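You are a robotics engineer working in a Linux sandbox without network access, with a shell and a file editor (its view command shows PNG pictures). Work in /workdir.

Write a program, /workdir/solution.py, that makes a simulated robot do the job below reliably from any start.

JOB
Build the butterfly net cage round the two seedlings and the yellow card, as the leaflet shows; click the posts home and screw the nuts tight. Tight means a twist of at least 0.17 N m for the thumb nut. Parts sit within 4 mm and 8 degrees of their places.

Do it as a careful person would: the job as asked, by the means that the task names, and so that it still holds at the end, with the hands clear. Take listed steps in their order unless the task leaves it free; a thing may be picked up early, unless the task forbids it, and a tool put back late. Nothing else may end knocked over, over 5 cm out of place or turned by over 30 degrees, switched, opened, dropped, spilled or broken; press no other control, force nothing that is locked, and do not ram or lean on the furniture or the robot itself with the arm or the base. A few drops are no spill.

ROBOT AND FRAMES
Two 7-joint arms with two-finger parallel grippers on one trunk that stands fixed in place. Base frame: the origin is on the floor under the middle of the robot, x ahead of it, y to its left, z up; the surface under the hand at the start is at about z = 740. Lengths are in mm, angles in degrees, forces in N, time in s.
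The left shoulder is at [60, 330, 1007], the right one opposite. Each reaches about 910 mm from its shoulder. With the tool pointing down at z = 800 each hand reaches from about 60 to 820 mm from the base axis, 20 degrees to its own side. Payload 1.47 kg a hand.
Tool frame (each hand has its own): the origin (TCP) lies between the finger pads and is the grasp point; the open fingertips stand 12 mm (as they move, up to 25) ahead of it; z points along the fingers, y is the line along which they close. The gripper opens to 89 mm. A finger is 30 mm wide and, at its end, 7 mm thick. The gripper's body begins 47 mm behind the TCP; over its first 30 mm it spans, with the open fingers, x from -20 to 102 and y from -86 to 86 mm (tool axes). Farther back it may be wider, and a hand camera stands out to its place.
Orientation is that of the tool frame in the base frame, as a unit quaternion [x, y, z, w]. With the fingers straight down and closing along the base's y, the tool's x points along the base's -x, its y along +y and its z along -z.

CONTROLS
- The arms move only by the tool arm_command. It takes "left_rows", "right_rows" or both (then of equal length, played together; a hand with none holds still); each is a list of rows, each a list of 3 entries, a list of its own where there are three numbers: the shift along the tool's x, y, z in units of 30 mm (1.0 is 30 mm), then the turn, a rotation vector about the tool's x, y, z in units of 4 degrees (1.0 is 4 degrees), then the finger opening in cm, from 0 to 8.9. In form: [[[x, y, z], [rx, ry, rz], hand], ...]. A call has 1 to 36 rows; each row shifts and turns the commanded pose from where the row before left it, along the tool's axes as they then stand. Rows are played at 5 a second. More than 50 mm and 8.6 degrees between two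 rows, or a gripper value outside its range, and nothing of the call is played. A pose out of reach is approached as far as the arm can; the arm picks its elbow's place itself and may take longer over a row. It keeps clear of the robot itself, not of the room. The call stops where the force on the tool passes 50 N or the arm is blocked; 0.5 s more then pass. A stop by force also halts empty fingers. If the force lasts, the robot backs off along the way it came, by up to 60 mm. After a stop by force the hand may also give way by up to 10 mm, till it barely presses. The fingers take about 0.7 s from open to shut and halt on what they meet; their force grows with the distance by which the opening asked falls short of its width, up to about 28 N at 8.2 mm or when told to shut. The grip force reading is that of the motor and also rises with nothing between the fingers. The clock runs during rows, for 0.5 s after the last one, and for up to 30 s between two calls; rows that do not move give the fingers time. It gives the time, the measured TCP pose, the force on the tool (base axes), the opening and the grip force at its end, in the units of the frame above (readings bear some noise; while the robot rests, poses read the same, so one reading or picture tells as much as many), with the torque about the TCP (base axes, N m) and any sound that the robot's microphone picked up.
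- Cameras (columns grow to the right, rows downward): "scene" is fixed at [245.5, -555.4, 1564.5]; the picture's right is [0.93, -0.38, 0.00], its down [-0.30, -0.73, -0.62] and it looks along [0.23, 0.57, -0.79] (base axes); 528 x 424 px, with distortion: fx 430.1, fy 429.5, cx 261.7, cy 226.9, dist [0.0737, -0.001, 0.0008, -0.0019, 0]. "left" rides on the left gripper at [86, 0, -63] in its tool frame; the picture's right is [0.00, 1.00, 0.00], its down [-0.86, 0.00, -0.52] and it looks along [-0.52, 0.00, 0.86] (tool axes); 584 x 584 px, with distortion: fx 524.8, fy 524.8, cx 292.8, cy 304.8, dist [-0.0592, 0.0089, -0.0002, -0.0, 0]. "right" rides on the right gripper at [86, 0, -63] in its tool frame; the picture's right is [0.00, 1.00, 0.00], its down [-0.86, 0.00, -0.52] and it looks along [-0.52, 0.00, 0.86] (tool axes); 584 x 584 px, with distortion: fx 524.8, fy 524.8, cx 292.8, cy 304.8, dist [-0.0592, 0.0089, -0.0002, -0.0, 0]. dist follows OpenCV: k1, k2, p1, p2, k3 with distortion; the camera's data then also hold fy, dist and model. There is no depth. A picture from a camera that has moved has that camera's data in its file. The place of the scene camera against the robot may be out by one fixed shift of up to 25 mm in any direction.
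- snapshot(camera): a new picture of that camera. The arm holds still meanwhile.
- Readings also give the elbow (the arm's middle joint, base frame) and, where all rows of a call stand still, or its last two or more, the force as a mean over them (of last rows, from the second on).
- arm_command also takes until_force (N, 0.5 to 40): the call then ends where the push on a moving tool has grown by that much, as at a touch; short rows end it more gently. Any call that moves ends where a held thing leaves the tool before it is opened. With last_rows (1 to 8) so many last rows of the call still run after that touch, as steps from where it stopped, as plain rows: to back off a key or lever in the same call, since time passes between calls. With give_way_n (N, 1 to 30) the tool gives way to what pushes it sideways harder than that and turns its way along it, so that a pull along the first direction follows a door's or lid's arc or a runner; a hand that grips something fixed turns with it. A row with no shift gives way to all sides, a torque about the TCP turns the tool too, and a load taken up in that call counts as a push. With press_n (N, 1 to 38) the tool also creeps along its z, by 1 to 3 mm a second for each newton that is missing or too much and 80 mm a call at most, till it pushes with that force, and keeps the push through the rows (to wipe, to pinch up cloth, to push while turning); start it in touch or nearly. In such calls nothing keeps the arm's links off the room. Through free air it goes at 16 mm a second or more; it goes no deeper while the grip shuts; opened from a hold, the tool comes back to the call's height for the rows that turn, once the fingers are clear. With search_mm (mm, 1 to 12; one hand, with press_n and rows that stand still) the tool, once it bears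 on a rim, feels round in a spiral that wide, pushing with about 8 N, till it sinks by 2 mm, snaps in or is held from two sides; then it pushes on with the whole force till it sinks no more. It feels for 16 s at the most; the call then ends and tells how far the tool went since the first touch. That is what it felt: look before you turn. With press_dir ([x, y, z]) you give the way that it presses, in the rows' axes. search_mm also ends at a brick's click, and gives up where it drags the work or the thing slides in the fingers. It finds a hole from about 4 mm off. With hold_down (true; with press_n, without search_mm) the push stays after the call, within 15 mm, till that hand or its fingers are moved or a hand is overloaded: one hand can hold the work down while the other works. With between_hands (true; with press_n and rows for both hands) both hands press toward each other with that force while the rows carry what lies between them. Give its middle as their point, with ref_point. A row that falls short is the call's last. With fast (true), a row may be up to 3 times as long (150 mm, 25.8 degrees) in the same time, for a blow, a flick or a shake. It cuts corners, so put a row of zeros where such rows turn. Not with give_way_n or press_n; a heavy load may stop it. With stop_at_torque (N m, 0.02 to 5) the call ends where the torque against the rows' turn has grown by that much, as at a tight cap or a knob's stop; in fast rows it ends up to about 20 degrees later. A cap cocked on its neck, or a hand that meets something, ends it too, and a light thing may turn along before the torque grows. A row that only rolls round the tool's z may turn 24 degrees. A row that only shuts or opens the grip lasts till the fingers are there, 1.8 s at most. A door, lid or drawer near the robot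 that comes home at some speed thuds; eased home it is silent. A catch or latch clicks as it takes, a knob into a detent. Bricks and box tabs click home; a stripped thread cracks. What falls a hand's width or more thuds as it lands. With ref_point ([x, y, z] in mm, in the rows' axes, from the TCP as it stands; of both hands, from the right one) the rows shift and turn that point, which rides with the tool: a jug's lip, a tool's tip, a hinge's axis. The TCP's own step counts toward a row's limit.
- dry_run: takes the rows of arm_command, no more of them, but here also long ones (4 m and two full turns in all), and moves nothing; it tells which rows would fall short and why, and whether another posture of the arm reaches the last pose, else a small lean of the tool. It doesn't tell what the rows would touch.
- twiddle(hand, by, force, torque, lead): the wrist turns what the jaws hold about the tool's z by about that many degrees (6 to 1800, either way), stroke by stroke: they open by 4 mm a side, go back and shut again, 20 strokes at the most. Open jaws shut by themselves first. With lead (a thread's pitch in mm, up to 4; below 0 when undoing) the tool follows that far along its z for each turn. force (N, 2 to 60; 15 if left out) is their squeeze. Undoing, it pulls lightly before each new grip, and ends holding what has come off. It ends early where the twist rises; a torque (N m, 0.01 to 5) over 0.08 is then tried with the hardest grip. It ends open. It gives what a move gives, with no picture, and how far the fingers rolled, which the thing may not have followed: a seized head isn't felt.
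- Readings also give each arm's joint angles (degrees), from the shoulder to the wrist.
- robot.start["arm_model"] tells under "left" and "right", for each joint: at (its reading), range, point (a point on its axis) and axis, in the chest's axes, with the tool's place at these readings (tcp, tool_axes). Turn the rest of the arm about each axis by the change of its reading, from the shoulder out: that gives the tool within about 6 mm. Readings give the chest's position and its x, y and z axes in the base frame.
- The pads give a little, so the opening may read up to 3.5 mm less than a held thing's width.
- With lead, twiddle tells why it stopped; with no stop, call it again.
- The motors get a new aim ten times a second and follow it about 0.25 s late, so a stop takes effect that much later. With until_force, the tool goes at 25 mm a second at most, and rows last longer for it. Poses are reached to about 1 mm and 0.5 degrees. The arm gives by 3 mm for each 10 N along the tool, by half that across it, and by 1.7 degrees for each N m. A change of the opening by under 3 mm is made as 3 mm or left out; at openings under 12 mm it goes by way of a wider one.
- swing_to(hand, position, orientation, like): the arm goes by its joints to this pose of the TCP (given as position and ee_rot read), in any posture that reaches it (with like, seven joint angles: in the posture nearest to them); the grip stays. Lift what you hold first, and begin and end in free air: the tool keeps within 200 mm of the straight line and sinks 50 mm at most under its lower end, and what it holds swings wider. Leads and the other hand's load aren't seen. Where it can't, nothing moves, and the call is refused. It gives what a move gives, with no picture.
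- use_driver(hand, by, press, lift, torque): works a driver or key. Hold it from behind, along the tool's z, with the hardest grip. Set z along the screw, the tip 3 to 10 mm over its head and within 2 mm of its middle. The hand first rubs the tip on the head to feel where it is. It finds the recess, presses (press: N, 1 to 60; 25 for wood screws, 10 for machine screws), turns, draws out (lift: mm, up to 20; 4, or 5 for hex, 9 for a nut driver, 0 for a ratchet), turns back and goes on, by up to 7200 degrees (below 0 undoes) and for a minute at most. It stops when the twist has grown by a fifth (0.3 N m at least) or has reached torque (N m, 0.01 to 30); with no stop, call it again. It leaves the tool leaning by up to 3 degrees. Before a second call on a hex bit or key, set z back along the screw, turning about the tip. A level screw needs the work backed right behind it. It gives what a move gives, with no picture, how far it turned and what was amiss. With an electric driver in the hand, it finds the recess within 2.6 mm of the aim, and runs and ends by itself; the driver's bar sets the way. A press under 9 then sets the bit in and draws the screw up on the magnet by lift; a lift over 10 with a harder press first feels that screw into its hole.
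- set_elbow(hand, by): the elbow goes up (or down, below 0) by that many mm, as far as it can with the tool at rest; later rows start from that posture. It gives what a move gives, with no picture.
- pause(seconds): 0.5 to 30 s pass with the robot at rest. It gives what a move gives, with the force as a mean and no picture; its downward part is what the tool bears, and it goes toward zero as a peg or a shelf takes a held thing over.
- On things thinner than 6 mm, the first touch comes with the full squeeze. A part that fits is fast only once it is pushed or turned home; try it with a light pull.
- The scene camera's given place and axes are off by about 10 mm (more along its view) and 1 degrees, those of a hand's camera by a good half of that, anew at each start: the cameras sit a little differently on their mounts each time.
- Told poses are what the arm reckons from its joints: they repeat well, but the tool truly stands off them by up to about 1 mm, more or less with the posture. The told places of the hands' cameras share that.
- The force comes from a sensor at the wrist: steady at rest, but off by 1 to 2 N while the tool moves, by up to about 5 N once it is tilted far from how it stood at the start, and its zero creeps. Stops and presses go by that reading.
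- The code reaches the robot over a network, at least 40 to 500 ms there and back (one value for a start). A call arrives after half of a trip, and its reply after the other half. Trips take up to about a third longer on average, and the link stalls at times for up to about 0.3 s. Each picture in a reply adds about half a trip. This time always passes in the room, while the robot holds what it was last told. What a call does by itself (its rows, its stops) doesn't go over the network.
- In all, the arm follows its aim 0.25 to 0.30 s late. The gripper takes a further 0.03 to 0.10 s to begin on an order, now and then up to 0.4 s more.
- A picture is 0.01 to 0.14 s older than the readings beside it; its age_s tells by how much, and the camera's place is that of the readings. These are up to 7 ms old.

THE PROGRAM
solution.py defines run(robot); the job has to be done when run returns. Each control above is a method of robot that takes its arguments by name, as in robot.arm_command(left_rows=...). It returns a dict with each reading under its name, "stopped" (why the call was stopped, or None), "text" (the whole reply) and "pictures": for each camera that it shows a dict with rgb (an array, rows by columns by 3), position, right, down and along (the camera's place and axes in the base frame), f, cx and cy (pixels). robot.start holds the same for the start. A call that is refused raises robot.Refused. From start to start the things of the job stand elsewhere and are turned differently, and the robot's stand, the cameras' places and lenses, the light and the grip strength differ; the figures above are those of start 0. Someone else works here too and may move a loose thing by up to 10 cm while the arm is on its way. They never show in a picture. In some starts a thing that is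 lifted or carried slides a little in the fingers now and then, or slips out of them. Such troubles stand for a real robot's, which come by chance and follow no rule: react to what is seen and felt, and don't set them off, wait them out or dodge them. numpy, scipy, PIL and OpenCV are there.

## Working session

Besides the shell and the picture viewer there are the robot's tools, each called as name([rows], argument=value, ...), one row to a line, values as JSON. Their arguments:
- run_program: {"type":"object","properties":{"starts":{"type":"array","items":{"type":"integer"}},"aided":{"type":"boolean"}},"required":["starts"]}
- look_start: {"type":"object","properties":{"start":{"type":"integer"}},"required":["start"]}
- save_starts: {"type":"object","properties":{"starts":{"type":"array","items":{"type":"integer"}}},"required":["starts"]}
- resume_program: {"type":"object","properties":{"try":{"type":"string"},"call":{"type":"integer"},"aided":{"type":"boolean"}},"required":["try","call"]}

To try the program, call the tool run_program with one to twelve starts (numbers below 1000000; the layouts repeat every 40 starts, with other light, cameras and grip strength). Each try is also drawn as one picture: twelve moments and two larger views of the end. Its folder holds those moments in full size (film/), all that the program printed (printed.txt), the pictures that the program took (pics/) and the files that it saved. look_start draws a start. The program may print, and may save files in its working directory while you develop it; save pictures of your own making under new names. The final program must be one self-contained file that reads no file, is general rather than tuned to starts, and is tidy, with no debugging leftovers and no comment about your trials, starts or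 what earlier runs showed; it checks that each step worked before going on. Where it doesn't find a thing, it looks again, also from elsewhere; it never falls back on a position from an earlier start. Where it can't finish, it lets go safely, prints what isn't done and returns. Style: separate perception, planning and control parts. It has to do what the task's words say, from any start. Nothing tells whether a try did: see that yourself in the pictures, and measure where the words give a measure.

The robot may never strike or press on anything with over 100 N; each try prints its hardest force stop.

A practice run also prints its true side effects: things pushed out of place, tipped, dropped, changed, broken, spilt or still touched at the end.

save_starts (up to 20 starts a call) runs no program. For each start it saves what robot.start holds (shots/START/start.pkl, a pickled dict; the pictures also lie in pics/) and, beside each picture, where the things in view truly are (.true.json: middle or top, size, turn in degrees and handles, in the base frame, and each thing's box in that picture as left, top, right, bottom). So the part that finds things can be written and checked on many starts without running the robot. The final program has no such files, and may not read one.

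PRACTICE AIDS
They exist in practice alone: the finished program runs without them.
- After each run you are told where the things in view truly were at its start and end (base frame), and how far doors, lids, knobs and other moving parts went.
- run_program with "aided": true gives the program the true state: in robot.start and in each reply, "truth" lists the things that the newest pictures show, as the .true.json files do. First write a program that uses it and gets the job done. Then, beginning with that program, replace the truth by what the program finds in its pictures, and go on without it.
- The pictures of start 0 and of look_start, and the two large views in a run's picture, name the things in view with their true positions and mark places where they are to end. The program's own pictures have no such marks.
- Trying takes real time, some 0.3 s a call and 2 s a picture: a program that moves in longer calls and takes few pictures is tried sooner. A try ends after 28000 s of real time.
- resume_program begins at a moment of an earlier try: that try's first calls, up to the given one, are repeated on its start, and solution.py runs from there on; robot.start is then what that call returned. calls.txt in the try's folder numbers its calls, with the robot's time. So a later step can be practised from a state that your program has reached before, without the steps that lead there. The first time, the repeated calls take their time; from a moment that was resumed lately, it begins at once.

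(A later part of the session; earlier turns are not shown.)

```bash
cd /workdir && cat src/e_plan.py
```

```text
# ======================================================================================
# Planning
# ======================================================================================

SHOULDERS = {"left": np.array([60.0, 330.0, 1007.3]), "right": np.array([60.0, -330.0, 1007.3])}
FULL_STRETCH = 643.0            # from shoulder to wrist, with a little to spare
FOLDED = 215.0                  # the least room between a wrist and a shoulder
WRIST_TURN = 112.0              # either way from the middle of its range
CLEARANCES = {9: 0.0, 5: 0.5, 2: 2.0, 0: 4.0}       # room beside the hand, and the cost of having no more
WRIST_BULK = np.vstack([level(circle(230), z) for z in (-210, -260, -310)])       # where the wrist may stand out to
NEAR, FAR = 8, 24               # room kept on the way, close to its ends and elsewhere


def wrist_of(tool):
    return place_of(tool) - 247 * tool[:3, 2]


def wrist_room(tool):
    return min(np.linalg.norm(wrist_of(tool) - shoulder) for shoulder in SHOULDERS.values())


def stretch(side, tool):
    """How far the arm has to stretch for a pose of its tool."""
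    span = wrist_of(tool) - SHOULDERS[side]
    along = span @ tool[:3, 2]
    return np.hypot(along, np.sqrt(max(span @ span - along ** 2, 0)) - 76)


def easy_yaw(side, point):
    """The tool's yaw at which the wrist is in the middle of its range."""
    return heading(point - SHOULDERS[side]) + 180


def winding(side, tool):
    return wrapped(yaw_and_swing(tool)[0] - easy_yaw(side, place_of(tool)))


def in_reach(side, tool):
    return stretch(side, tool) <= FULL_STRETCH and wrist_room(tool) >= FOLDED and abs(winding(side, tool)) <= WRIST_TURN


class Heights:
    """How high things stand at each place. What is above them can go straight up and down."""

    def __init__(self, chart):
        self.charts = {margin: cv2.dilate(chart, disc(margin)) for margin in (*CLEARANCES, NEAR, FAR)}

    @classmethod
    def of(cls, scene, without=None):
        chart = blank_map(scene.board_height - BOARD_HEIGHT)
        solids = [apply(pose, solid.corners) for shape, pose in scene.things(without) for solid in shape.solids]
        for corners in sorted([scene.board, *solids], key=lambda points: points[:, 2].max()):
            paint(chart, corners, corners[:, 2].max())
        unseen = int(cells(scene.board.max(0) + 35)[0])
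        chart[:, unseen:] = scene.board_height + 250
        return cls(chart)

    def lack(self, points, margin):
        """How far points have to rise to be above everything within a margin of them."""
        columns, rows = np.clip(np.rint(cells(points)).astype(int), 0, np.array(MAP_SIZE) - 1).T
        return float(np.max(self.charts[margin][rows, columns] - points[:, 2]))


def blend(side, start, goal, count):
    """Poses along a straight line, with the wrist turning the way that its range allows."""
    ends = [[*place_of(pose), easy_yaw(side, place_of(pose)) + winding(side, pose), *yaw_and_swing(pose)[1]]
            for pose in (start, goal)]
    return [shift(*row[:3]) @ turn(*row[4:]) @ attitude(row[3]) for row in np.linspace(*ends, count + 1)]


def route(side, start, goal, outline, heights, slack=0.0):
    """A way over everything for points on the tool: straight up, then across to above the goal.

    Across, it runs higher by the slack, and bends to where the arm can reach.
    """
    swivel = abs(winding(side, goal) - winding(side, start)) + np.linalg.norm(turn_of(inverse(start) @ goal))
    poses = blend(side, start, goal, int(max(distance(start, goal) / 25, swivel / 8)) + 1)
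    for _ in range(3):
        needs = []
        for pose in poses:
            points = apply(pose, outline)
            away = min(np.abs(points - apply(end, outline))[:, :2].max() for end in (start, goal))
            lack = heights.lack(points, NEAR) + 10 if away < 40 else heights.lack(points, FAR) + 22
            needs.append(pose[2, 3] + lack + slack)
        needs[0], needs[-1] = max(needs[0], start[2, 3]), max(needs[-1], goal[2, 3])
        levels = np.minimum(np.maximum.accumulate(needs), np.maximum.accumulate(needs[::-1])[::-1])
        for pose, z in zip(poses, levels):
            pose[2, 3] = z
            inward = unit(SHOULDERS[side][:2] - pose[:2, 3])
            pose[:2, 3] += inward * max(0, stretch(side, pose) - FULL_STRETCH) * 1.1
            pose[0, 3] += max(0, FOLDED - 15 - wrist_room(pose))
    return [shift(z=max(0.0, heights.lack(apply(start, outline), NEAR) + 10)) @ start, *poses]


def viewpoints(side, eye, target, away, heights, like=None):
    """Tool poses whose camera looks at a target from so far away; the nearest to like come first."""
    yaw = easy_yaw(side, target)
    like = attitude(yaw, -31) if like is None else like - shift(*place_of(like)) + np.eye(4)
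    attitudes = [like] + [attitude(yaw + by, lean) for by in range(-90, 91, 15) for lean in (0, -15, -31, -45, -60)]
    for pose in sorted(attitudes, key=lambda pose: np.linalg.norm(turn_of(inverse(like) @ pose))):
        tool = shift(*(target - apply(pose @ eye.mount, [0, 0, away]))) @ pose
        sight = apply(tool @ eye.mount, np.linspace([0, 0, 0], [0, 0, away - 75], 40))
        if (in_reach(side, tool) and heights.lack(apply(tool, hand_shape(89).skin), NEAR) < -10
                and heights.lack(sight, 2) < 0):
            yield tool


@dataclass(frozen=True)
class Handling:
    width: float                # of the part between the pads
    squeeze: float              # the opening that is asked to hold it
    wide: float                 # the opening on the way in and out
    height: float               # of the gripped point on the part
    pads: tuple                 # which point of the pads comes there: x, and how far behind the tips
    leans: tuple                # of the tool, about the line along which it closes
    step: float                 # between the directions from which the part can be gripped
    entry: float                # how far over its seat it starts to go in
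    push: float                 # the force that sets it down
    inside: float               # how far over its seat it is surely in
    offsets: tuple = (0,)       # of the gripped point along the part, towards the camera
    drop: float = 0.0           # how far over its seat it may be let go
    aside: float = 0.0          # how far beside its seat it is held to be looked at
    floor: float = -np.inf      # the lowest height on the part that the fingers may come to

    @property
    def depth(self):
        """How deep the part goes between the fingers, and so how far it could slide down in them."""
        return self.pads[0][1]

    @property
    def openings(self):
        """The usual opening and a narrow one for tight places, with their costs."""
        return {self.wide: 0.0, max(self.width + 8, 12): 1.2}


SMALL_LEANS = (0, -8, -15, -22, -30, 8, 15, 22, 30)
ALL_LEANS = (*SMALL_LEANS, -38, -45, -52, -60, 38, 45, 52, 60)
ANY_LEANS = (*ALL_LEANS, *range(-135, -74, 15), *range(75, 136, 15))
PANEL_PADS = ((0, 36), (0, 28), (0, 20))
ON_EDGE = shift(z=12.2) @ turn(y=90) @ shift(z=-9.5)     # a nut's pose over the ground
HANDLING = {
    CARD: Handling(3, 0, 18, CARD_HEIGHT, ((0, 42), (0, 30), (0, 18), (20, 18), (-20, 18)), SMALL_LEANS, 180,
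                   SINK, 4, 8, aside=14),
    SEEDLING: Handling(50, 46, 70, POT_HEIGHT - 2, ((0, 18), (0, 11)), ALL_LEANS, 15, SINK, 4, 6),
    POST: Handling(22, 0, 42, PEG + POST_BODY, ((0, 52),), (0, -8, -15, -22, 8, 15), 90, PEG, 6, 6, aside=14),
    SHORT_PANEL: Handling(4, 0, 18, PANEL_HEIGHT, PANEL_PADS, ALL_LEANS, 180, POST_BODY, 6, 10, (0, -15, 15), 25),
    LONG_PANEL: Handling(4, 0, 18, PANEL_HEIGHT, PANEL_PADS, ALL_LEANS, 180, POST_BODY, 6, 10,
                         (18, 40, -20, -40, -58), 25),
    ROOF: Handling(25, 0, 45, KNOB_TOP, ((0, 18), (0, 15), (0, 13)), (0, -8, -15, -22, 8, 15), 15, STUD, 5, 6,
                   floor=ROOF_PLATE + 2.5),
    NUT: Handling(25, 0, 40, 9.5, ((0, 6.5), (7, 5), (-7, 5), (0, 4), (10.5, 4), (-10.5, 4)), ANY_LEANS, 18,
                  STUD - ROOF_PLATE, 5, 6, aside=14),
}
RIGHTING = {                    # how parts are taken that have fallen over, where that differs
    POST: replace(HANDLING[POST], height=75, pads=((7, 7), (-7, 7), (7, 5), (-7, 5)), leans=(-45, 45, -38, 38, -52, 52)),
}


def is_upright(part):
    return tilt_of(part.pose) < 8


def handling(part):
    return HANDLING[part.kind] if is_upright(part) else RIGHTING.get(part.kind, HANDLING[part.kind])


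@lru_cache(maxsize=None)
def grasp_styles(how):
    """Ways to hold a part: a cost and the tool's pose in the part's frame, camera towards +x."""
    styles = []
    for lean, (x, depth), (number, offset) in itertools.product(how.leans, how.pads, enumerate(how.offsets)):
        pad = shift(x, 0, tip_depth(how.width) - depth)
        style = shift(offset, 0, how.height) @ attitude(180, lean) @ inverse(pad)
        if apply(style, hand_shape(how.width).skin)[:, 2].min() >= how.floor:
            cost = abs(lean) * (0.04 if lean > 0 else 0.03) + 0.12 * (how.depth - depth) + 0.3 * number
            styles.append((cost + 0.3 * max(0, abs(x) - 7), style))
    return styles


@dataclass(order=True)
class Station:
    """What it takes to work at a pose."""
    cost: float
    lack: float                 # how far above the pose the hand has to stay
    opening: float


def station(side, tool, heights, how, load, drop=0.0):
    """The easiest way to work at a pose, or None."""
    if not in_reach(side, tool) or tool[2, 2] > -0.45:
        return None
    options = []
    for opening, cost in how.openings.items():
        if not options or min(options).cost > cost:
            hand = apply(tool, hand_shape(opening).skin)
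            lacks = {margin: max(0.0, heights.lack(hand, margin) + 1.5) for margin in CLEARANCES}
            options += [Station(cost + CLEARANCES[margin] + 0.06 * lack, lack, opening)
                        for margin, lack in lacks.items() if lack <= drop]
    if not options:
        return None
    rise = max(heights.lack(hand, NEAR), heights.lack(apply(tool, load), NEAR)) + 10
    best, reach = min(options), stretch(side, shift(z=rise) @ tool)
    best.cost += 0.04 * max(0, reach - 615) + 0.01 * max(0, FOLDED + 70 - wrist_room(tool))
    best.cost += 0.6 * (winding(side, tool) / WRIST_TURN) ** 2 + 2.5 * (heights.lack(apply(tool, WRIST_BULK), NEAR) > 0)
    return best if reach <= FULL_STRETCH else None


def is_close(first, second):
    return distance(first, second) < 45 and np.linalg.norm(turn_of(inverse(first) @ second)) < 10


@dataclass
class Move:
    """A way to take a part to a target."""
    cost: float
    side: str
    part: Part
    rock: np.ndarray            # a round part's turn, or the small tilt that the grip gives a part in its holder
    grasp: np.ndarray           # the tool's pose in the part's frame
    target: np.ndarray          # the part's pose on the base
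    drop: float
    opening: float              # of the fingers on the way in and out

    @property
    def how(self):
        return handling(self.part)

    @property
    def pick(self):
        return self.part.pose @ self.rock @ self.grasp

    def starts_like(self, other):
        return self.side == other.side and self.part is other.part and is_close(self.pick, other.pick)

    def is_like(self, other):
        return self.starts_like(other) and is_close(self.target @ self.grasp, other.target @ other.grasp)


def picks(side, part, style, heights):
    """The station, rock and grasp of each direction from which a part can be taken in a style."""
    how = handling(part)
    rocks = (0, 3, -3) if part.kind is LONG_PANEL else (0,)
    load = apply(inverse(style), part.kind.shape.skin)
    lies_level = abs(wrapped(tilt_of(part.pose), 180)) < 8
    for yaw, by in itertools.product(np.arange(0, 360, how.step if lies_level else 180), rocks):
        rock, grasp = (turn(x=by), turn(z=yaw) @ style) if part.kind.period else (turn(z=yaw), style)
        start = station(side, part.pose @ rock @ grasp, heights, how, load)
        if start:
            start.cost += 0.4 * abs(by)
            yield start, rock, grasp


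def moves(scene, parts, target, drop):
    """All ways to take one of some parts to a target on the base, the best first."""
    found = []
    for part in parts:
        kind, how = part.kind, handling(part)
        heights, stations = Heights.of(scene, part), {}
        targets = [turned_about(place_of(target), (0, 0, yaw), target) for yaw in np.arange(0, 360, kind.period or how.step)]
        for side, (number, (cost, style)) in itertools.product(SHOULDERS, enumerate(grasp_styles(how))):
            for (start, rock, grasp), turned in itertools.product(picks(side, part, style, heights), targets):
                key = side, number, round(heading((turned @ grasp)[:3, 1])) % 360
                if key not in stations:
                    load = apply(inverse(grasp), kind.shape.skin)
                    stations[key] = station(side, scene.base @ turned @ grasp, heights, how, load, drop)
                if end := stations[key]:
                    outward = unit(place_of(target)[:2]) @ (turned @ grasp)[:2, 0]
                    total = cost + start.cost + end.cost - 0.3 * outward
                    found.append(Move(total, side, part, rock, grasp, turned, end.lack, min(start.opening, end.opening)))
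    return sorted(found, key=lambda move: move.cost)


def finished(scene):
    """The scene as it will be once the roof is on."""
    built = [(kind, seat) for kind, seats in LEAFLET if kind is not NUT for seat in seats]
    return replace(scene, built=built, loose=[part for part in scene.loose if part.kind is NUT])


def can_be_picked(scene, part):
    heights = Heights.of(scene, part)
    return any(start.cost < 1.5 for side in SHOULDERS for _, style in grasp_styles(handling(part))
               for start, _, _ in picks(side, part, style, heights))


def free_spots(scene, part):
    """Upright poses on the board with room all round, those that both arms reach best first."""
    taken = blank_map()
    for shape, pose in scene.things(part):
        paint(taken, apply(pose, shape.box.corners), 1)
    room = cv2.distanceTransform(np.uint8(taken == 0), cv2.DIST_L2, 3) * CELL
    spots = []
    for x, y, _ in grid(460, 460, 0, 20) + scene.board.mean(0):
        spot = shift(x, y, scene.board_height)
        if inside(scene.board, (x, y)) > 32 and sample(room, cells((x, y))) > 45:
            reach = max(stretch(side, spot @ shift(z=30) @ TOOL_DOWN) for side in SHOULDERS)
            spots.append((max(reach, 560) - 2 * min(sample(room, cells((x, y))), 75), spot))
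    return [spot for _, spot in sorted(spots, key=lambda entry: entry[0])]


def interim_moves(scene, part, is_good):
    """Ways to stand a part on a free spot for which is_good holds, the best first.

    Where that cannot be done with a nut in one go, it is first stood on its edge.
    """
    spots = []
    for spot in free_spots(scene, part):
        if len(spots) < 12 and all(distance(spot, other) > 45 for other in spots):
            spots.append(spot)
    for posture in (shift(), ON_EDGE, ON_EDGE @ turn(z=180)) if part.kind is NUT else (shift(),):
        lists = (moves(scene, [part], inverse(scene.base) @ spot @ posture, 11 if part.kind is NUT else 1)
                 for spot in spots if is_good(Part(part.kind, spot)))
        yield from sorted(itertools.chain(*itertools.islice(filter(None, lists), 3)), key=lambda move: move.cost)


def stroke_plans(scene, seat):
    """Ways to turn a nut: the arm, the grasp at the start of a stroke and its angle; best first."""
    how, found = HANDLING[NUT], []
    heights = Heights.of(replace(scene, built=[entry for entry in scene.built if distance(entry[1], seat) > 15]))
    for side, (cost, style) in itertools.product(SHOULDERS, grasp_styles(how)):
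        grasps = [turn(z=yaw) @ style for yaw in np.arange(0, -360, -how.step)]
        stations = [station(side, scene.base @ seat @ grasp, heights, how, np.zeros((1, 3))) for grasp in grasps]
        for first, count in itertools.product(range(len(grasps)), (2, 4, 6, 8)):
            run = (stations * 2)[first:first + count + 1]
            if all(entry and entry.opening == how.wide for entry in run):
                found.append((cost + max(run).cost + 6 / count, side, grasps[first], count * how.step))
    return [entry[1:] for entry in sorted(found, key=lambda entry: entry[0])]
```

```bash
cd /workdir && sed -n 1,330p src/g_job.py
```

```text
# ======================================================================================
# The job
# ======================================================================================

TABLE_HEIGHT = 740.0
RESTS = {"left": shift(330, 480, 1150) @ attitude(200), "right": shift(330, -430, 1150) @ attitude(160)}
SWEEP = [(540, 30), (540, 250), (540, -200), (400, 30), (680, 30)]        # where to look for the base
SURVEY = {"right": [(-45, -150), (40, -330), (-120, -330)],               # where to look round it
          "left": [(-45, 130), (40, 330), (-100, 250), (-100, 450)]}
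FINDING_ORDER = (ROOF, LONG_PANEL, SHORT_PANEL, CARD, POST, SEEDLING, NUT)
NEEDED = {kind: len(seats) for kind, seats in LEAFLET}
POKES = ((0, 0), (2.5, 0), (-2.5, 0), (0, 1.5), (0, -1.5), (5, 0), (-5, 0), (8, 0), (-8, 0))  # along and across a panel
POKE_FORCE = 2.5
ATTEMPTS = 6
ATTEMPTS = 4  # dev


class Moved(Mishap):
    """A part is not where the plan took it to be."""


class Bench:
    """Both arms and the scene: getting about and looking."""

    def __init__(self, robot):
        self.link = Link(robot)
        self.arms = {side: Arm(self.link, side) for side in ("right", "left")}
        self.scene = None

    def heights(self):
        if self.scene is None or self.scene.board is None:
            return Heights(blank_map(TABLE_HEIGHT + 60))
        return Heights.of(self.scene)

    def way_over(self, arm, goal, heights):
        outline = np.vstack([hand_shape(round(arm.opening)).skin, arm.load])
        return route(arm.side, arm.pose, goal, outline, heights, arm.slack)

    def travel(self, arm, goal):
        """Take a hand to above a pose, clear of everything."""
        lifted, *way = self.way_over(arm, goal, self.heights())
        if distance(arm.pose, lifted) > 1:
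            arm.follow([lifted], rest=0)
        arm.follow(way, rest=0)

    def rest(self, arm):
        if distance(arm.pose, RESTS[arm.side]) > 20:
            self.travel(arm, RESTS[arm.side])
        if abs(arm.reading("joint angles")[2]) > 30:
            arm.swing_to(RESTS[arm.side])
            note("swung", arm.side, arm.reading("joint angles"))  # dev

    def unwind(self, arm, goal):
        """Bring a hand high up before a goal, by way of its resting place, with its shoulder unwound."""
        note("UNWIND", arm.side, arm.reading("joint angles").round(), len(arm.load))  # dev
        self.rest(arm)
        outward = (place_of(goal) - SHOULDERS[arm.side])[:2]
        place = SHOULDERS[arm.side][:2] + unit(outward) * min(np.linalg.norm(outward), 500)
        arm.swing_to(shift(*place, 1100) @ attitude(easy_yaw(arm.side, place_of(goal))))
        note("unwound", arm.reading("joint angles").round())  # dev

    def make_room(self, arm):
        for other in self.arms.values():
            if other is not arm:
                self.rest(other)

    def go_over(self, arm, goal):
        """Travel with the other hand out of the way, unwinding the shoulder where it would get stuck."""
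        self.make_room(arm)
        if WINDS_UP not in arm.dry_run(self.way_over(arm, goal, self.heights()) + [goal]):
            try:
                self.travel(arm, goal)
            except Mishap:
                if not arm.is_wound_up():
                    raise
            if not arm.is_wound_up():
                return
        self.unwind(arm, goal)
        self.travel(arm, goal)

    def go_to(self, arm, goal):
        self.go_over(arm, goal)
        arm.follow([goal])

    def look_at(self, arm, target, away, like=None, opening=OPEN):
        """A view of a point, or None if that hand cannot get one. Empty fingers move out of the picture."""
        heights = self.heights()
        for tool in itertools.islice(viewpoints(arm.side, arm.eye, target, away, heights, like), 6):
            self.make_room(arm)
            if arm.reaches(self.way_over(arm, tool, heights) + [tool]):
                self.go_to(arm, tool)
                if arm.order != opening and not len(arm.load):
                    arm.set_fingers(opening)
                return arm.look()
        return None

    def nearest_arms(self, point):
        return sorted(self.arms.values(), key=lambda arm: np.linalg.norm(point - SHOULDERS[arm.side]))

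    def any_look_at(self, target, away, first=None, like=None):
        for arm in [first] * bool(first) + self.nearest_arms(target):
            view = self.look_at(arm, target, away, like)
            if view:
                return view
        raise Mishap("no hand can look there")

    def learn_eye(self, arm):
        """Find the base with a hand's camera, and by it the camera's true place; returns the views."""
        inward = 1 if arm.side == "right" else -1
        targets = [np.array([x, y - 100 * inward, TABLE_HEIGHT]) for x, y in SWEEP]
        for number, target in enumerate(([place_of(self.scene.base)] if self.scene else []) + targets):
            overview = self.look_at(arm, target, 540)
            base = overview and find_base(overview, TABLE_HEIGHT)
            if base is None:
                continue
            middle, views = place_of(base), []
            for away, by, lean, opening in ((430, 0, -31, OPEN), (280, 0, -31, 45), (280, 35, -15, 0)):
                yaw = easy_yaw(arm.side, middle) + inward * (by + wrapped(20 * number, 100))
                views.append(self.look_at(arm, middle, away, attitude(yaw, lean), opening))
            base = calibrate([views[1], views[0], views[2]], TABLE_HEIGHT) if all(views) else None
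            note("calibrated", arm.side, LAST.get("shares"), base is not None and place_of(base), place_of(inverse(arm.eye.told_mount) @ arm.eye.mount))  # dev
            if base is not None:
                self.scene = Scene(base)
                return [overview, *views]
        raise Mishap(f"the {arm.side} camera does not find the base")

    def survey(self):
        """Find the base, the board and the parts."""
        for arm in self.arms.values():
            arm.swing_to(RESTS[arm.side])
            note("swung", arm.reading("joint angles"))  # dev
        views = []
        for arm in self.arms.values():
            views += self.learn_eye(arm)
            for x, y in SURVEY[arm.side]:
                views.append(self.look_at(arm, place_of(self.scene.base) + [x, y, -BASE_HEIGHT], 480))
        views = [view for view in views if view]
        self.scene.board = find_board(views, self.scene.base)
        self.add_parts(views)

    def missing(self, kind):
        return (NEEDED[kind] - sum(part.kind is kind for part in self.scene.loose)
                - sum(entry[0] is kind for entry in self.scene.built))

    def add_parts(self, views):
        for kind in FINDING_ORDER:
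            for part in find_parts(kind, views, self.scene, self.missing(kind)) if self.missing(kind) else []:
                self.add_part(part)

    def add_part(self, part):
        note("found", part.kind.name, part.middle, round(tilt_of(part.pose)))  # dev
        holder = part.kind.holder
        self.scene.loose.append(part)
        if holder and sum(shape is holder for shape, _ in self.scene.holders) < NEEDED[part.kind]:
            self.scene.holders.append((holder, part.pose))

    def search(self, kind, near, count=None, within=1000):
        """Look for missing parts on and round the board, beginning near a point; returns those found."""
        count, board, found, looked_at = count or self.missing(kind), self.scene.board, [], []
        low, high = board.min(0), board.max(0)
        targets = [np.array([x, y, low[2]]) for x in (low[0] + 20, high[0] - 90)
                   for y in np.linspace(low[1] - 40, high[1] + 40, 6)]
        targets.sort(key=lambda target: np.linalg.norm(target - near))
        for target in [np.array([*near[:2], self.scene.ground(near)])] + targets:
            if (len(found) < count and np.linalg.norm((target - near)[:2]) < within
                    and all(np.linalg.norm(target - other) > 100 for other in looked_at)):
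                looked_at.append(target)
                target, arm = np.array([*target[:2], self.scene.ground(target)]), self.nearest_arms(target)[0]
                views = [self.look_at(arm, target, 400, attitude(easy_yaw(arm.side, target) + by, -15))
                         for by in (-50, 50)]
                for part in find_parts(kind, [view for view in views if view], self.scene, count - len(found), True):
                    self.add_part(part)
                    found.append(part)
        return found

    def examine(self, part, arm, like):
        """Look at a part from close by and correct its pose."""
        away = 260 if part.kind in (*PANELS, ROOF) or not is_upright(part) and part.kind is POST else 180
        top = apply(part.pose, [0, 0, HANDLING[part.kind].height])
        if tilt_of(part.pose) < 1:
            view = self.any_look_at(top, away, arm, like)
            pose, fit = best_pose(part, [view], self.scene, [part.pose], 4)
            note("examined", part.kind.name, fit, place_of(pose) - place_of(part.pose), turn_of(pose @ inverse(part.pose)))  # dev
            if fit.share > 0.7:
                part.pose = pose
                return
        views = [self.any_look_at(part.middle, away + 30, arm, attitude(easy_yaw(arm.side, top) + by, -5))
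                 for by in (-55, 55)]
        spot = shift(*part.middle[:2], self.scene.ground(part.middle)) @ turn(z=heading(part.pose[:3, 0]))
        others = [spot @ turn(z=by) @ pose for look in part.kind.looks for pose in look.poses
                  for by in (range(-12, 13, 3) if look.period else [0])]
        pose, fit = best_pose(part, views, self.scene, [part.pose, *others])
        note("examined twice", part.kind.name, fit, place_of(pose) - place_of(part.pose), tilt_of(pose))  # dev
        if fit.share < 0.6:
            self.scene.loose.remove(part)
            self.search(part.kind, part.middle)
            raise Moved(f"a {part.kind.name} is not where it was")
        part.pose = pose

    def locate_cage(self, view, others=()):
        """Correct the cage's pose from a view; returns whether the view showed it well enough."""
        results = [fit_cage(view, self.scene, self.scene.base, others)]
        if results[0][1].share < 0.75 or results[0][1].weakest < 0.5:
            results.append(search_cage(view, self.scene, 12, others))
        base, fit = max(results, key=lambda result: result[1].score)
        note("cage", fit, place_of(base) - place_of(self.scene.base), turn_of(base @ inverse(self.scene.base))[2])  # dev
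        least = 0.58 if distance(base, self.scene.base) < 4 else 0.72
        if fit.share < least or fit.weakest < least - 0.25 or fit.matched < 25:
            return False
        self.scene.base = base
        return True

    def find_cage(self, arm):
        """Look at the cage from high up, where it shows even if it was moved."""
        view = self.any_look_at(self.scene.cage_top().mean(0) + 30 * UP, 400, arm)
        if not self.locate_cage(view):
            base, fit = search_cage(view, self.scene, 110)
            note("cage far", fit, place_of(base) - place_of(self.scene.base))  # dev
            if fit.share > 0.5:
                self.scene.base = base

    def look_at_cage(self, arm, seat, away=260, like=None):
        """A view of a seat, with the cage's pose corrected by it."""
        for _ in range(2):
            view = self.any_look_at(place_of(self.scene.base @ seat), away, arm, like)
            if self.locate_cage(view):
                return view
            self.find_cage(arm)
            away, like = away + 80, None
        raise Mishap("the cage is not to be seen")


class Builder:
    """Taking parts to their seats."""

    def __init__(self, bench):
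        self.bench, self.scene = bench, bench.scene
        self.move = self.held = None        # the move under way, and its part's pose in the tool's frame
        self.failed = []                    # moves that did not work in this step
        self.unseen = []                    # parts that were put in, but are not to be seen in their seats

    @property
    def arm(self):
        return self.bench.arms[self.move.side]

    def can_do(self, move, heights):
        """Whether the robot says that the arm can fetch a part and bring it to its target."""
        arm, goal = self.bench.arms[move.side], self.scene.base @ move.target @ move.grasp
        self.bench.make_room(arm)
        outline = np.vstack([hand_shape(30).skin, apply(inverse(move.grasp), move.part.kind.shape.skin)])
        there = self.bench.way_over(arm, move.pick, heights)
        onward = route(move.side, move.pick, goal, outline, heights, move.how.depth)
        return arm.reaches([*there, move.pick], [*onward, shift(z=move.drop) @ goal])

    def choose(self, found):
        """The first of some moves that the arm can do; those like one that failed come last."""
        heights, turned_down, put_off = self.bench.heights(), [], []
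        for move in found:
            if any(map(move.starts_like, self.failed)):
                put_off.append(move)
            elif len(turned_down) < 25 and not any(map(move.is_like, turned_down)):
                if self.can_do(move, heights):
                    return move
                turned_down.append(move)
        return next((move for move in put_off[:10] if self.can_do(move, heights)), None)

    def holds(self):
        how = self.move.how
        return max(0.4 * how.width, how.width - 6, how.squeeze + 1) < self.arm.opening < how.width + 4

    def check_hold(self):
        if not self.holds():
            raise Mishap(f"the {self.move.part.kind.name} is not in the fingers")

    def hold(self, held):
        """Note the held part's pose in the tool's frame, or None for an empty hand."""
        self.held, arm, skin = held, self.arm, self.move.part.kind.shape.skin
        arm.load, arm.slack = (np.zeros((0, 3)), 0) if held is None else (apply(held, skin), self.move.how.depth)

    def reach_down(self, arm, goal, careful):
        """Take open fingers to a pose from above, the last mm of the way by feel."""
        self.bench.go_over(arm, goal)
        above = shift(z=min(arm.pose[2, 3] - goal[2, 3], careful)) @ goal
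        arm.follow([above])
        arm.settle(above, 0.8)
        if arm.feel_to(goal, 5, 5.0) and distance(arm.pose, goal) > 2:
            raise Mishap("the hand met something on its way to a part")

    def confirm(self, move):
        """Look at a move's part from close by; returns the move as it is then to be made."""
        part, before = move.part, move.part.pose
        note("take", part.kind.name, move.side, round(move.cost, 1), place_of(move.pick), yaw_and_swing(move.pick))  # dev
        self.bench.examine(part, self.bench.arms[move.side], move.pick)
        if angle_between(before[:3, 2], part.pose[:3, 2]) < 12:
            found = moves(self.scene, [part], move.target, max(move.how.drop, move.drop + 1))
            move = self.choose([other for other in found if other.side == move.side and other.cost < move.cost + 1.5])
            if move:
                return move
        raise Moved(f"a {part.kind.name} has to be taken in another way")

    def take(self, move):
        self.move = move = self.confirm(move)
        arm, part, how = self.arm, move.part, move.how
        arm.set_fingers(move.opening)
        self.reach_down(arm, move.pick, how.depth + 25)
        arm.settle(move.pick, 0.6)
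        arm.set_fingers(how.squeeze)
        note("gripped", arm.opening, arm.reading("force"), place_of(arm.pose) - place_of(move.pick), arm.reading("joint angles").round())  # dev
        self.check_hold()
        self.hold(inverse(move.grasp))
        self.scene.loose.remove(part)

    def goal(self):
        """The tool's pose at which the held part is at its target."""
        return self.scene.base @ self.move.target @ inverse(self.held)

    def height_left(self):
        return self.arm.pose[2, 3] - self.goal()[2, 3]

    def hover(self, entry):
        """Bring the held part over its target and see how it sits in the fingers; returns the view."""
        arm, kind = self.arm, self.move.part.kind
        aside = -unit(self.goal()[:2, 0]) * self.move.how.aside
        self.bench.go_over(arm, shift(*aside, entry + 15) @ self.goal())
        arm.play([], rest=2)
        self.check_hold()
        view = arm.look()
        held, fit = fit_held(kind, view, self.held, arm.slack)
```

```bash
cd /workdir && sed -n 330,620p src/g_job.py; cat src/dev_tail.py
```

```text
        held, fit = fit_held(kind, view, self.held, arm.slack)
        note("held", fit, place_of(self.move.grasp @ held), turn_of(self.move.grasp @ held), arm.opening)  # dev
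        keep(view, "hover", self.scene, kind, self.held, self.move.target)  # dev
        if fit.share > 0.5:
            self.hold(held)
        return view

    def aim(self, entry):
        """Hover over a seat, and make sure of where the cage stands."""
        kind, view = self.move.part.kind, self.hover(entry)
        if kind is not ROOF and not self.bench.locate_cage(view, [(kind.shape, view.tool @ self.held)]):
            self.bench.find_cage(self.arm)
            view = self.hover(entry)
            self.bench.locate_cage(view, [(kind.shape, view.tool @ self.held)])

    def come_down_to(self, height, force):
        """Bring the held part down from where it hovers to a height over its target, unless it bears before."""
        arm, start = self.arm, shift(z=height) @ self.goal()
        above = [shift(z=z) @ start for z in np.arange(self.height_left() - height, 0, -4)]
        arm.follow([next((pose for pose in above if in_reach(arm.side, pose)), start)])
        if not arm.feel_to(start, force, 5.0) or distance(arm.pose, start) < 3:
            arm.settle(start)

    def sink(self, step):
        """Go on straight down until the held part bears, or is low enough to be let go."""
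        lowest = shift(z=(self.move.drop or -3) - self.height_left()) @ self.arm.pose
        self.arm.feel_to(lowest, self.move.how.push, step)
        note("lowered", self.height_left(), self.arm.reading("force"), place_of(self.arm.pose) - place_of(self.goal()))  # dev

    def plug_in(self, entry):
        """Lower the held part, and feel round for the way in if it lands on a rim."""
        how, drop = self.move.how, self.move.drop
        self.come_down_to(entry + 3, how.push)
        self.arm.feel_to(shift(z=drop or -3) @ self.goal(), how.push, 2.0)
        note("lowered", self.height_left(), self.arm.reading("force"), place_of(self.arm.pose) - place_of(self.goal()))  # dev
        if self.height_left() > drop + how.inside:
            self.arm.press(8, rows=2, search_mm=4)
            note("searched", self.height_left(), place_of(self.arm.pose) - place_of(self.goal()))  # dev
            if self.height_left() > drop + how.inside / 2 and self.move.part.kind is not NUT:
                self.sink(3.0)

    def slide_in(self, entry):
        """Try a panel at and beside its place until it passes the rim. A firm push on one end would swing it."""
        arm, clear = self.arm, entry + STUD + 4
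        self.come_down_to(clear, POKE_FORCE)
        for offset in POKES:
            aim = self.scene.base @ self.move.target @ shift(*offset) @ inverse(self.held)
            if self.height_left() < clear - 2:
                arm.follow([shift(z=clear - self.height_left()) @ arm.pose])
            arm.settle(shift(z=clear) @ aim)
            arm.feel_to(shift(z=entry - 12) @ aim, POKE_FORCE, 3.0)
            note("poked", self.height_left(), offset)  # dev
            if self.height_left() < entry - 2:
                break
        else:
            return
        for _ in range(3):
            self.sink(4.0)
            if self.height_left() < self.move.drop + self.move.how.inside / 2:
                return
            arm.press(3, rows=5, give_way_n=1)
            note("pressed", self.height_left(), arm.reading("force"))  # dev

    def insert(self, entry, approach):
        """Set the held part into its target."""
        kind, drop, inside = self.move.part.kind, self.move.drop, self.move.how.inside
        for _ in range(3):
            approach(entry)
            if kind in PANELS:
                self.slide_in(entry)
            else:
                self.plug_in(entry)
            if 3 < self.height_left() < inside and not drop:
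                self.arm.press(6, give_way_n=1.5)
                note("pressed", self.height_left(), self.arm.reading("force"))  # dev
            self.check_hold()
            if self.height_left() < drop + inside:
                return
        raise Mishap(f"the {kind.name} does not go in")

    def let_go(self):
        self.arm.set_fingers(self.move.opening)
        self.hold(None)

    def click_home(self, snaps):
        """Push a post that is held in its socket until it clicks. Its stud bears on the palm."""
        arm, link = self.arm, self.bench.link
        if link.snaps == snaps:
            arm.feel_to(shift(z=-36) @ arm.pose, 34 - max(arm.reading("force")[2], 0), 1.5)
            note("pushed", self.height_left(), arm.reading("force"), link.snaps - snaps)  # dev
        if link.snaps == snaps:
            arm.press(38, 15, give_way_n=1.5)
            note("pressed", self.height_left(), arm.reading("force"), link.snaps - snaps)  # dev
        if link.snaps == snaps:
            arm.feel_to(shift(z=-4) @ arm.pose, 8, 0.5)
            note("pushed", self.height_left(), arm.reading("force"), link.snaps - snaps)  # dev
        if abs(arm.reading("force")[2]) > 8:
            arm.unload()
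        if link.snaps == snaps and not arm.is_anchored():
            raise Mishap("a post does not click home")

    def set_down(self):
        """Stand the held part on the board, or in its holder."""
        kind = self.move.part.kind
        self.insert(kind.holder.box.top[0, 2] + 1 if kind.holder else 6, self.hover)
        self.let_go()
        self.scene.loose.append(Part(kind, self.scene.base @ self.move.target))

    def relocate(self, parts, is_good):
        """Stand one of some parts on a free spot."""
        for look_again, part in itertools.product((False, True), parts):
            if look_again:
                self.bench.examine(part, self.bench.nearest_arms(part.middle)[0], None)
            move = self.choose(interim_moves(self.scene, part, is_good))
            if move:
                self.take(move)
                self.set_down()
                return
        raise Mishap(f"no {parts[0].kind.name} can be got at")

    def put_back(self):
        """Put the held part back where it was, or look for it if it fell."""
        part = self.move.part
        if self.holds():
            self.move = replace(self.move, target=inverse(self.scene.base) @ part.pose @ self.move.rock, drop=0.0)
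            try:
                return self.set_down()
            except Mishap as mishap:
                print(f"Putting it back failed: {mishap}.")
                note("PUT BACK FAILED", mishap)  # dev
        where = place_of(self.arm.pose @ self.held)
        if self.holds():
            self.arm.feel_to(shift(z=self.scene.ground(where) - where[2]) @ self.arm.pose, 4, 5.0)
        self.let_go()
        self.bench.search(part.kind, where)

    def recover(self):
        """After a mishap, get both hands empty and clear of the work."""
        try:
            if self.held is not None:
                self.put_back()
            for arm in self.bench.arms.values():
                if arm.opening > arm.order + 1.5:
                    arm.set_fingers(min(arm.opening + 15, OPEN))
                self.bench.rest(arm)
        except Mishap as mishap:
            print(f"Getting clear failed: {mishap}.")
            note("RECOVER FAILED", mishap)  # dev

    def attempt(self, step, *arguments):
        """Try a step until it is done; it returns False when it only came nearer to that."""
        self.failed, effort = [], 0.0
        while effort < ATTEMPTS:
            try:
                if step(*arguments):
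                    return
                effort += 0.4
            except Moved as mishap:
                print(f"Planning again: {mishap}.")
                note("MOVED", mishap)  # dev
                effort += 0.4
            except Mishap as mishap:
                print(f"Trying again: {mishap}.")
                note("MISHAP", mishap)  # dev
                effort += 1
                self.failed += [self.move] * bool(self.move)
                self.recover()
        raise Mishap("a step does not succeed")

    def loose(self, kind):
        if not any(part.kind is kind for part in self.scene.loose):
            self.bench.search(kind, place_of(self.scene.base))
        parts = [part for part in self.scene.loose if part.kind is kind]
        if not parts:
            raise Mishap(f"a {kind.name} is not to be found")
        return parts

    def fill_seat(self, kind, seat):
        """Put a part into a seat; returns False if one had to be stood elsewhere first."""
        def plan(parts):
            return moves(self.scene, parts, seat, HANDLING[kind].drop)

        parts = self.loose(kind)
        move = self.choose(plan([part for part in parts if is_upright(part)]))
        if not move:
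            if kind not in (SEEDLING, POST, NUT):
                raise Mishap(f"no {kind.name} can be got at")
            self.relocate(parts, lambda part: plan([part]))
            return False
        if kind is ROOF:
            self.bench.look_at_cage(self.bench.arms[move.side], seat, 330, self.scene.base @ move.target @ move.grasp)
        self.take(move)
        snaps = self.bench.link.snaps
        self.insert(HANDLING[kind].entry, self.aim)
        if kind is POST:
            self.click_home(snaps)
        self.let_go()
        self.scene.built.append((kind, seat))
        return True

    def check_seat(self, kind, seat):
        """Look whether a part sits in its seat. If it is seen elsewhere, the seat counts as empty."""
        top = seat @ shift(z=HANDLING[kind].height)
        for like in (self.arm.pose @ turn(y=-15), None):
            view = self.bench.look_at_cage(self.arm, top, 330 if kind is ROOF else 240, like)
            off, fit = fit_seated(kind, seat, view, self.scene)
            note("seated", kind.name, fit, place_of(off), turn_of(off))  # dev
            keep(view, "seated", self.scene, kind, None, seat)  # dev
            if fit.share > (0.3 if kind is SEEDLING else 0.55) and np.linalg.norm(place_of(off)[:2]) < 3.5:
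                return
        if self.bench.search(kind, place_of(self.scene.base @ seat), 1, 330):
            self.vacate(seat)
            raise Mishap(f"the {kind.name} has not stayed in its seat")
        self.unseen.append(kind)

    def vacate(self, seat):
        self.scene.built = [entry for entry in self.scene.built if entry[1] is not seat]

    def tighten(self, seat):
        """Screw a nut down until it is tight."""
        for side, grasp, angle in stroke_plans(self.scene, seat)[:300:10]:
            arm, start = self.bench.arms[side], self.scene.base @ seat @ grasp
            arc = [turned_about(place_of(self.scene.base @ seat), (0, 0, -by), start) for by in range(0, angle + 1, 18)]
            self.bench.make_room(arm)
            if arm.reaches(self.bench.way_over(arm, start, self.bench.heights()), arc):
                break
        else:
            raise Mishap("no hand can turn a nut")
        self.bench.look_at_cage(arm, seat @ shift(z=NUT_HEIGHT), 200, start)
        axis, start = place_of(self.scene.base @ seat), self.scene.base @ seat @ grasp
        note("tighten", side, angle, yaw_and_swing(start))  # dev
        arm.set_fingers(HANDLING[NUT].wide)
        self.reach_down(arm, start, 25)
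        screwing = Screwing(arm, axis, start, angle)
        tight = screwing.run()
        note("tight", tight, screwing.twist())  # dev
        if not tight:
            raise Mishap("a nut does not get tight")

    def complete_seat(self, kind, seat):
        if not any(entry[1] is seat for entry in self.scene.built) and not self.fill_seat(kind, seat):
            return False
        self.check_seat(kind, seat)
        if kind is NUT:
            self.tighten(seat)
        return True

    def lay_out_nuts(self):
        """Stand a nut elsewhere if the finished cage would be in the way of taking it."""
        self.bench.search(NUT, place_of(self.scene.base))
        later = finished(self.scene)
        awkward = [part for part in later.loose if not is_upright(part) or not can_be_picked(later, part)]
        if awkward:
            self.relocate(awkward, lambda part: can_be_picked(later, part))
        return not awkward

    def build(self):
        for kind, seats in LEAFLET:
            if kind is POST:
                self.attempt(self.lay_out_nuts)
            for seat in sorted(seats, key=lambda seat: -(self.scene.base @ seat)[0, 3]):
                self.unseen = []
                self.attempt(self.complete_seat, kind, seat)
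                if not self.unseen:
                    yield kind


def run(robot):
    bench, left_to_do = Bench(robot), dict(NEEDED)
    start_dev(bench)  # dev
    try:
        bench.survey()
        for kind in Builder(bench).build():
            left_to_do[kind] -= 1
    except Mishap as mishap:
        print(f"Giving up: {mishap}.")
    for arm in bench.arms.values():
        try:
            bench.rest(arm)
        except Mishap as mishap:
            print(f"Not at rest: {mishap}.")
    undone = [f"{count} x {kind.name}" for kind, count in left_to_do.items() if count]
    print(f"Not done: {', '.join(undone)}." if undone else "The cage is built.")


import pickle, time, traceback
np.set_printoptions(precision=1, suppress=True, linewidth=200)
DEV = dict(bench=None, kept=[], log=open('log.txt', 'w'), calls=0)
def _f(x):
    if isinstance(x, Fit): return '[%.2f %.2f/%d]' % (x.share, x.weakest, x.matched)
    if isinstance(x, (float, np.floating)): return '%.2f' % x
    if isinstance(x, tuple): return ' '.join(_f(v) for v in x)
    return str(x)
def note(*a):
    DEV['log'].write('#%d t%.0f %s\n' % (DEV['calls'], DEV['bench'].link.readings['t'], ' '.join(_f(x) for x in a))); DEV['log'].flush()
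def trace_call(control, arguments, reply):
    DEV['calls'] += 1
    if control == 'dry_run':
        if 'every row' not in reply['text']: note('   dry', reply['text'][:150])
        return
    if reply.get('heard') or (reply.get('stopped') and not arguments.get('until_force')): note('   reply', control, reply.get('heard'), reply.get('stopped'))
def _scene(s):
    names = {k.shape: k.name for k in NEEDED}; hold = {k.holder: k.name for k in NEEDED if k.holder}
    return dict(base=s.base, board=s.board, holders=[(hold[h], p) for h, p in s.holders], loose=[(p.kind.name, p.pose) for p in s.loose], built=[(k.name, p) for k, p in s.built])
def keep(view, tag, scene, kind, held, target):
    b = DEV['bench']; v = {k: x for k, x in view.__dict__.items() if k not in ('_kept', 'eye')}; v['rgb'] = cv2.imencode('.png', v['rgb'])[1]
    DEV['kept'].append(dict(tag=tag, view=v, eye=dict(view.eye.__dict__), scene=_scene(scene), kind=kind.name, held=held, target=target, truth=b.link.readings.get('truth'), call=DEV['calls'],
                            eyes={s: dict(a.eye.__dict__) for s, a in b.arms.items()}))
def start_dev(bench): DEV['bench'] = bench
_run = run
def run(robot):
    try: _run(robot)
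    except Exception:
        note(traceback.format_exc()); print(traceback.format_exc()[-700:])
    pickle.dump(DEV['kept'], open('kept.pkl', 'wb'))
```

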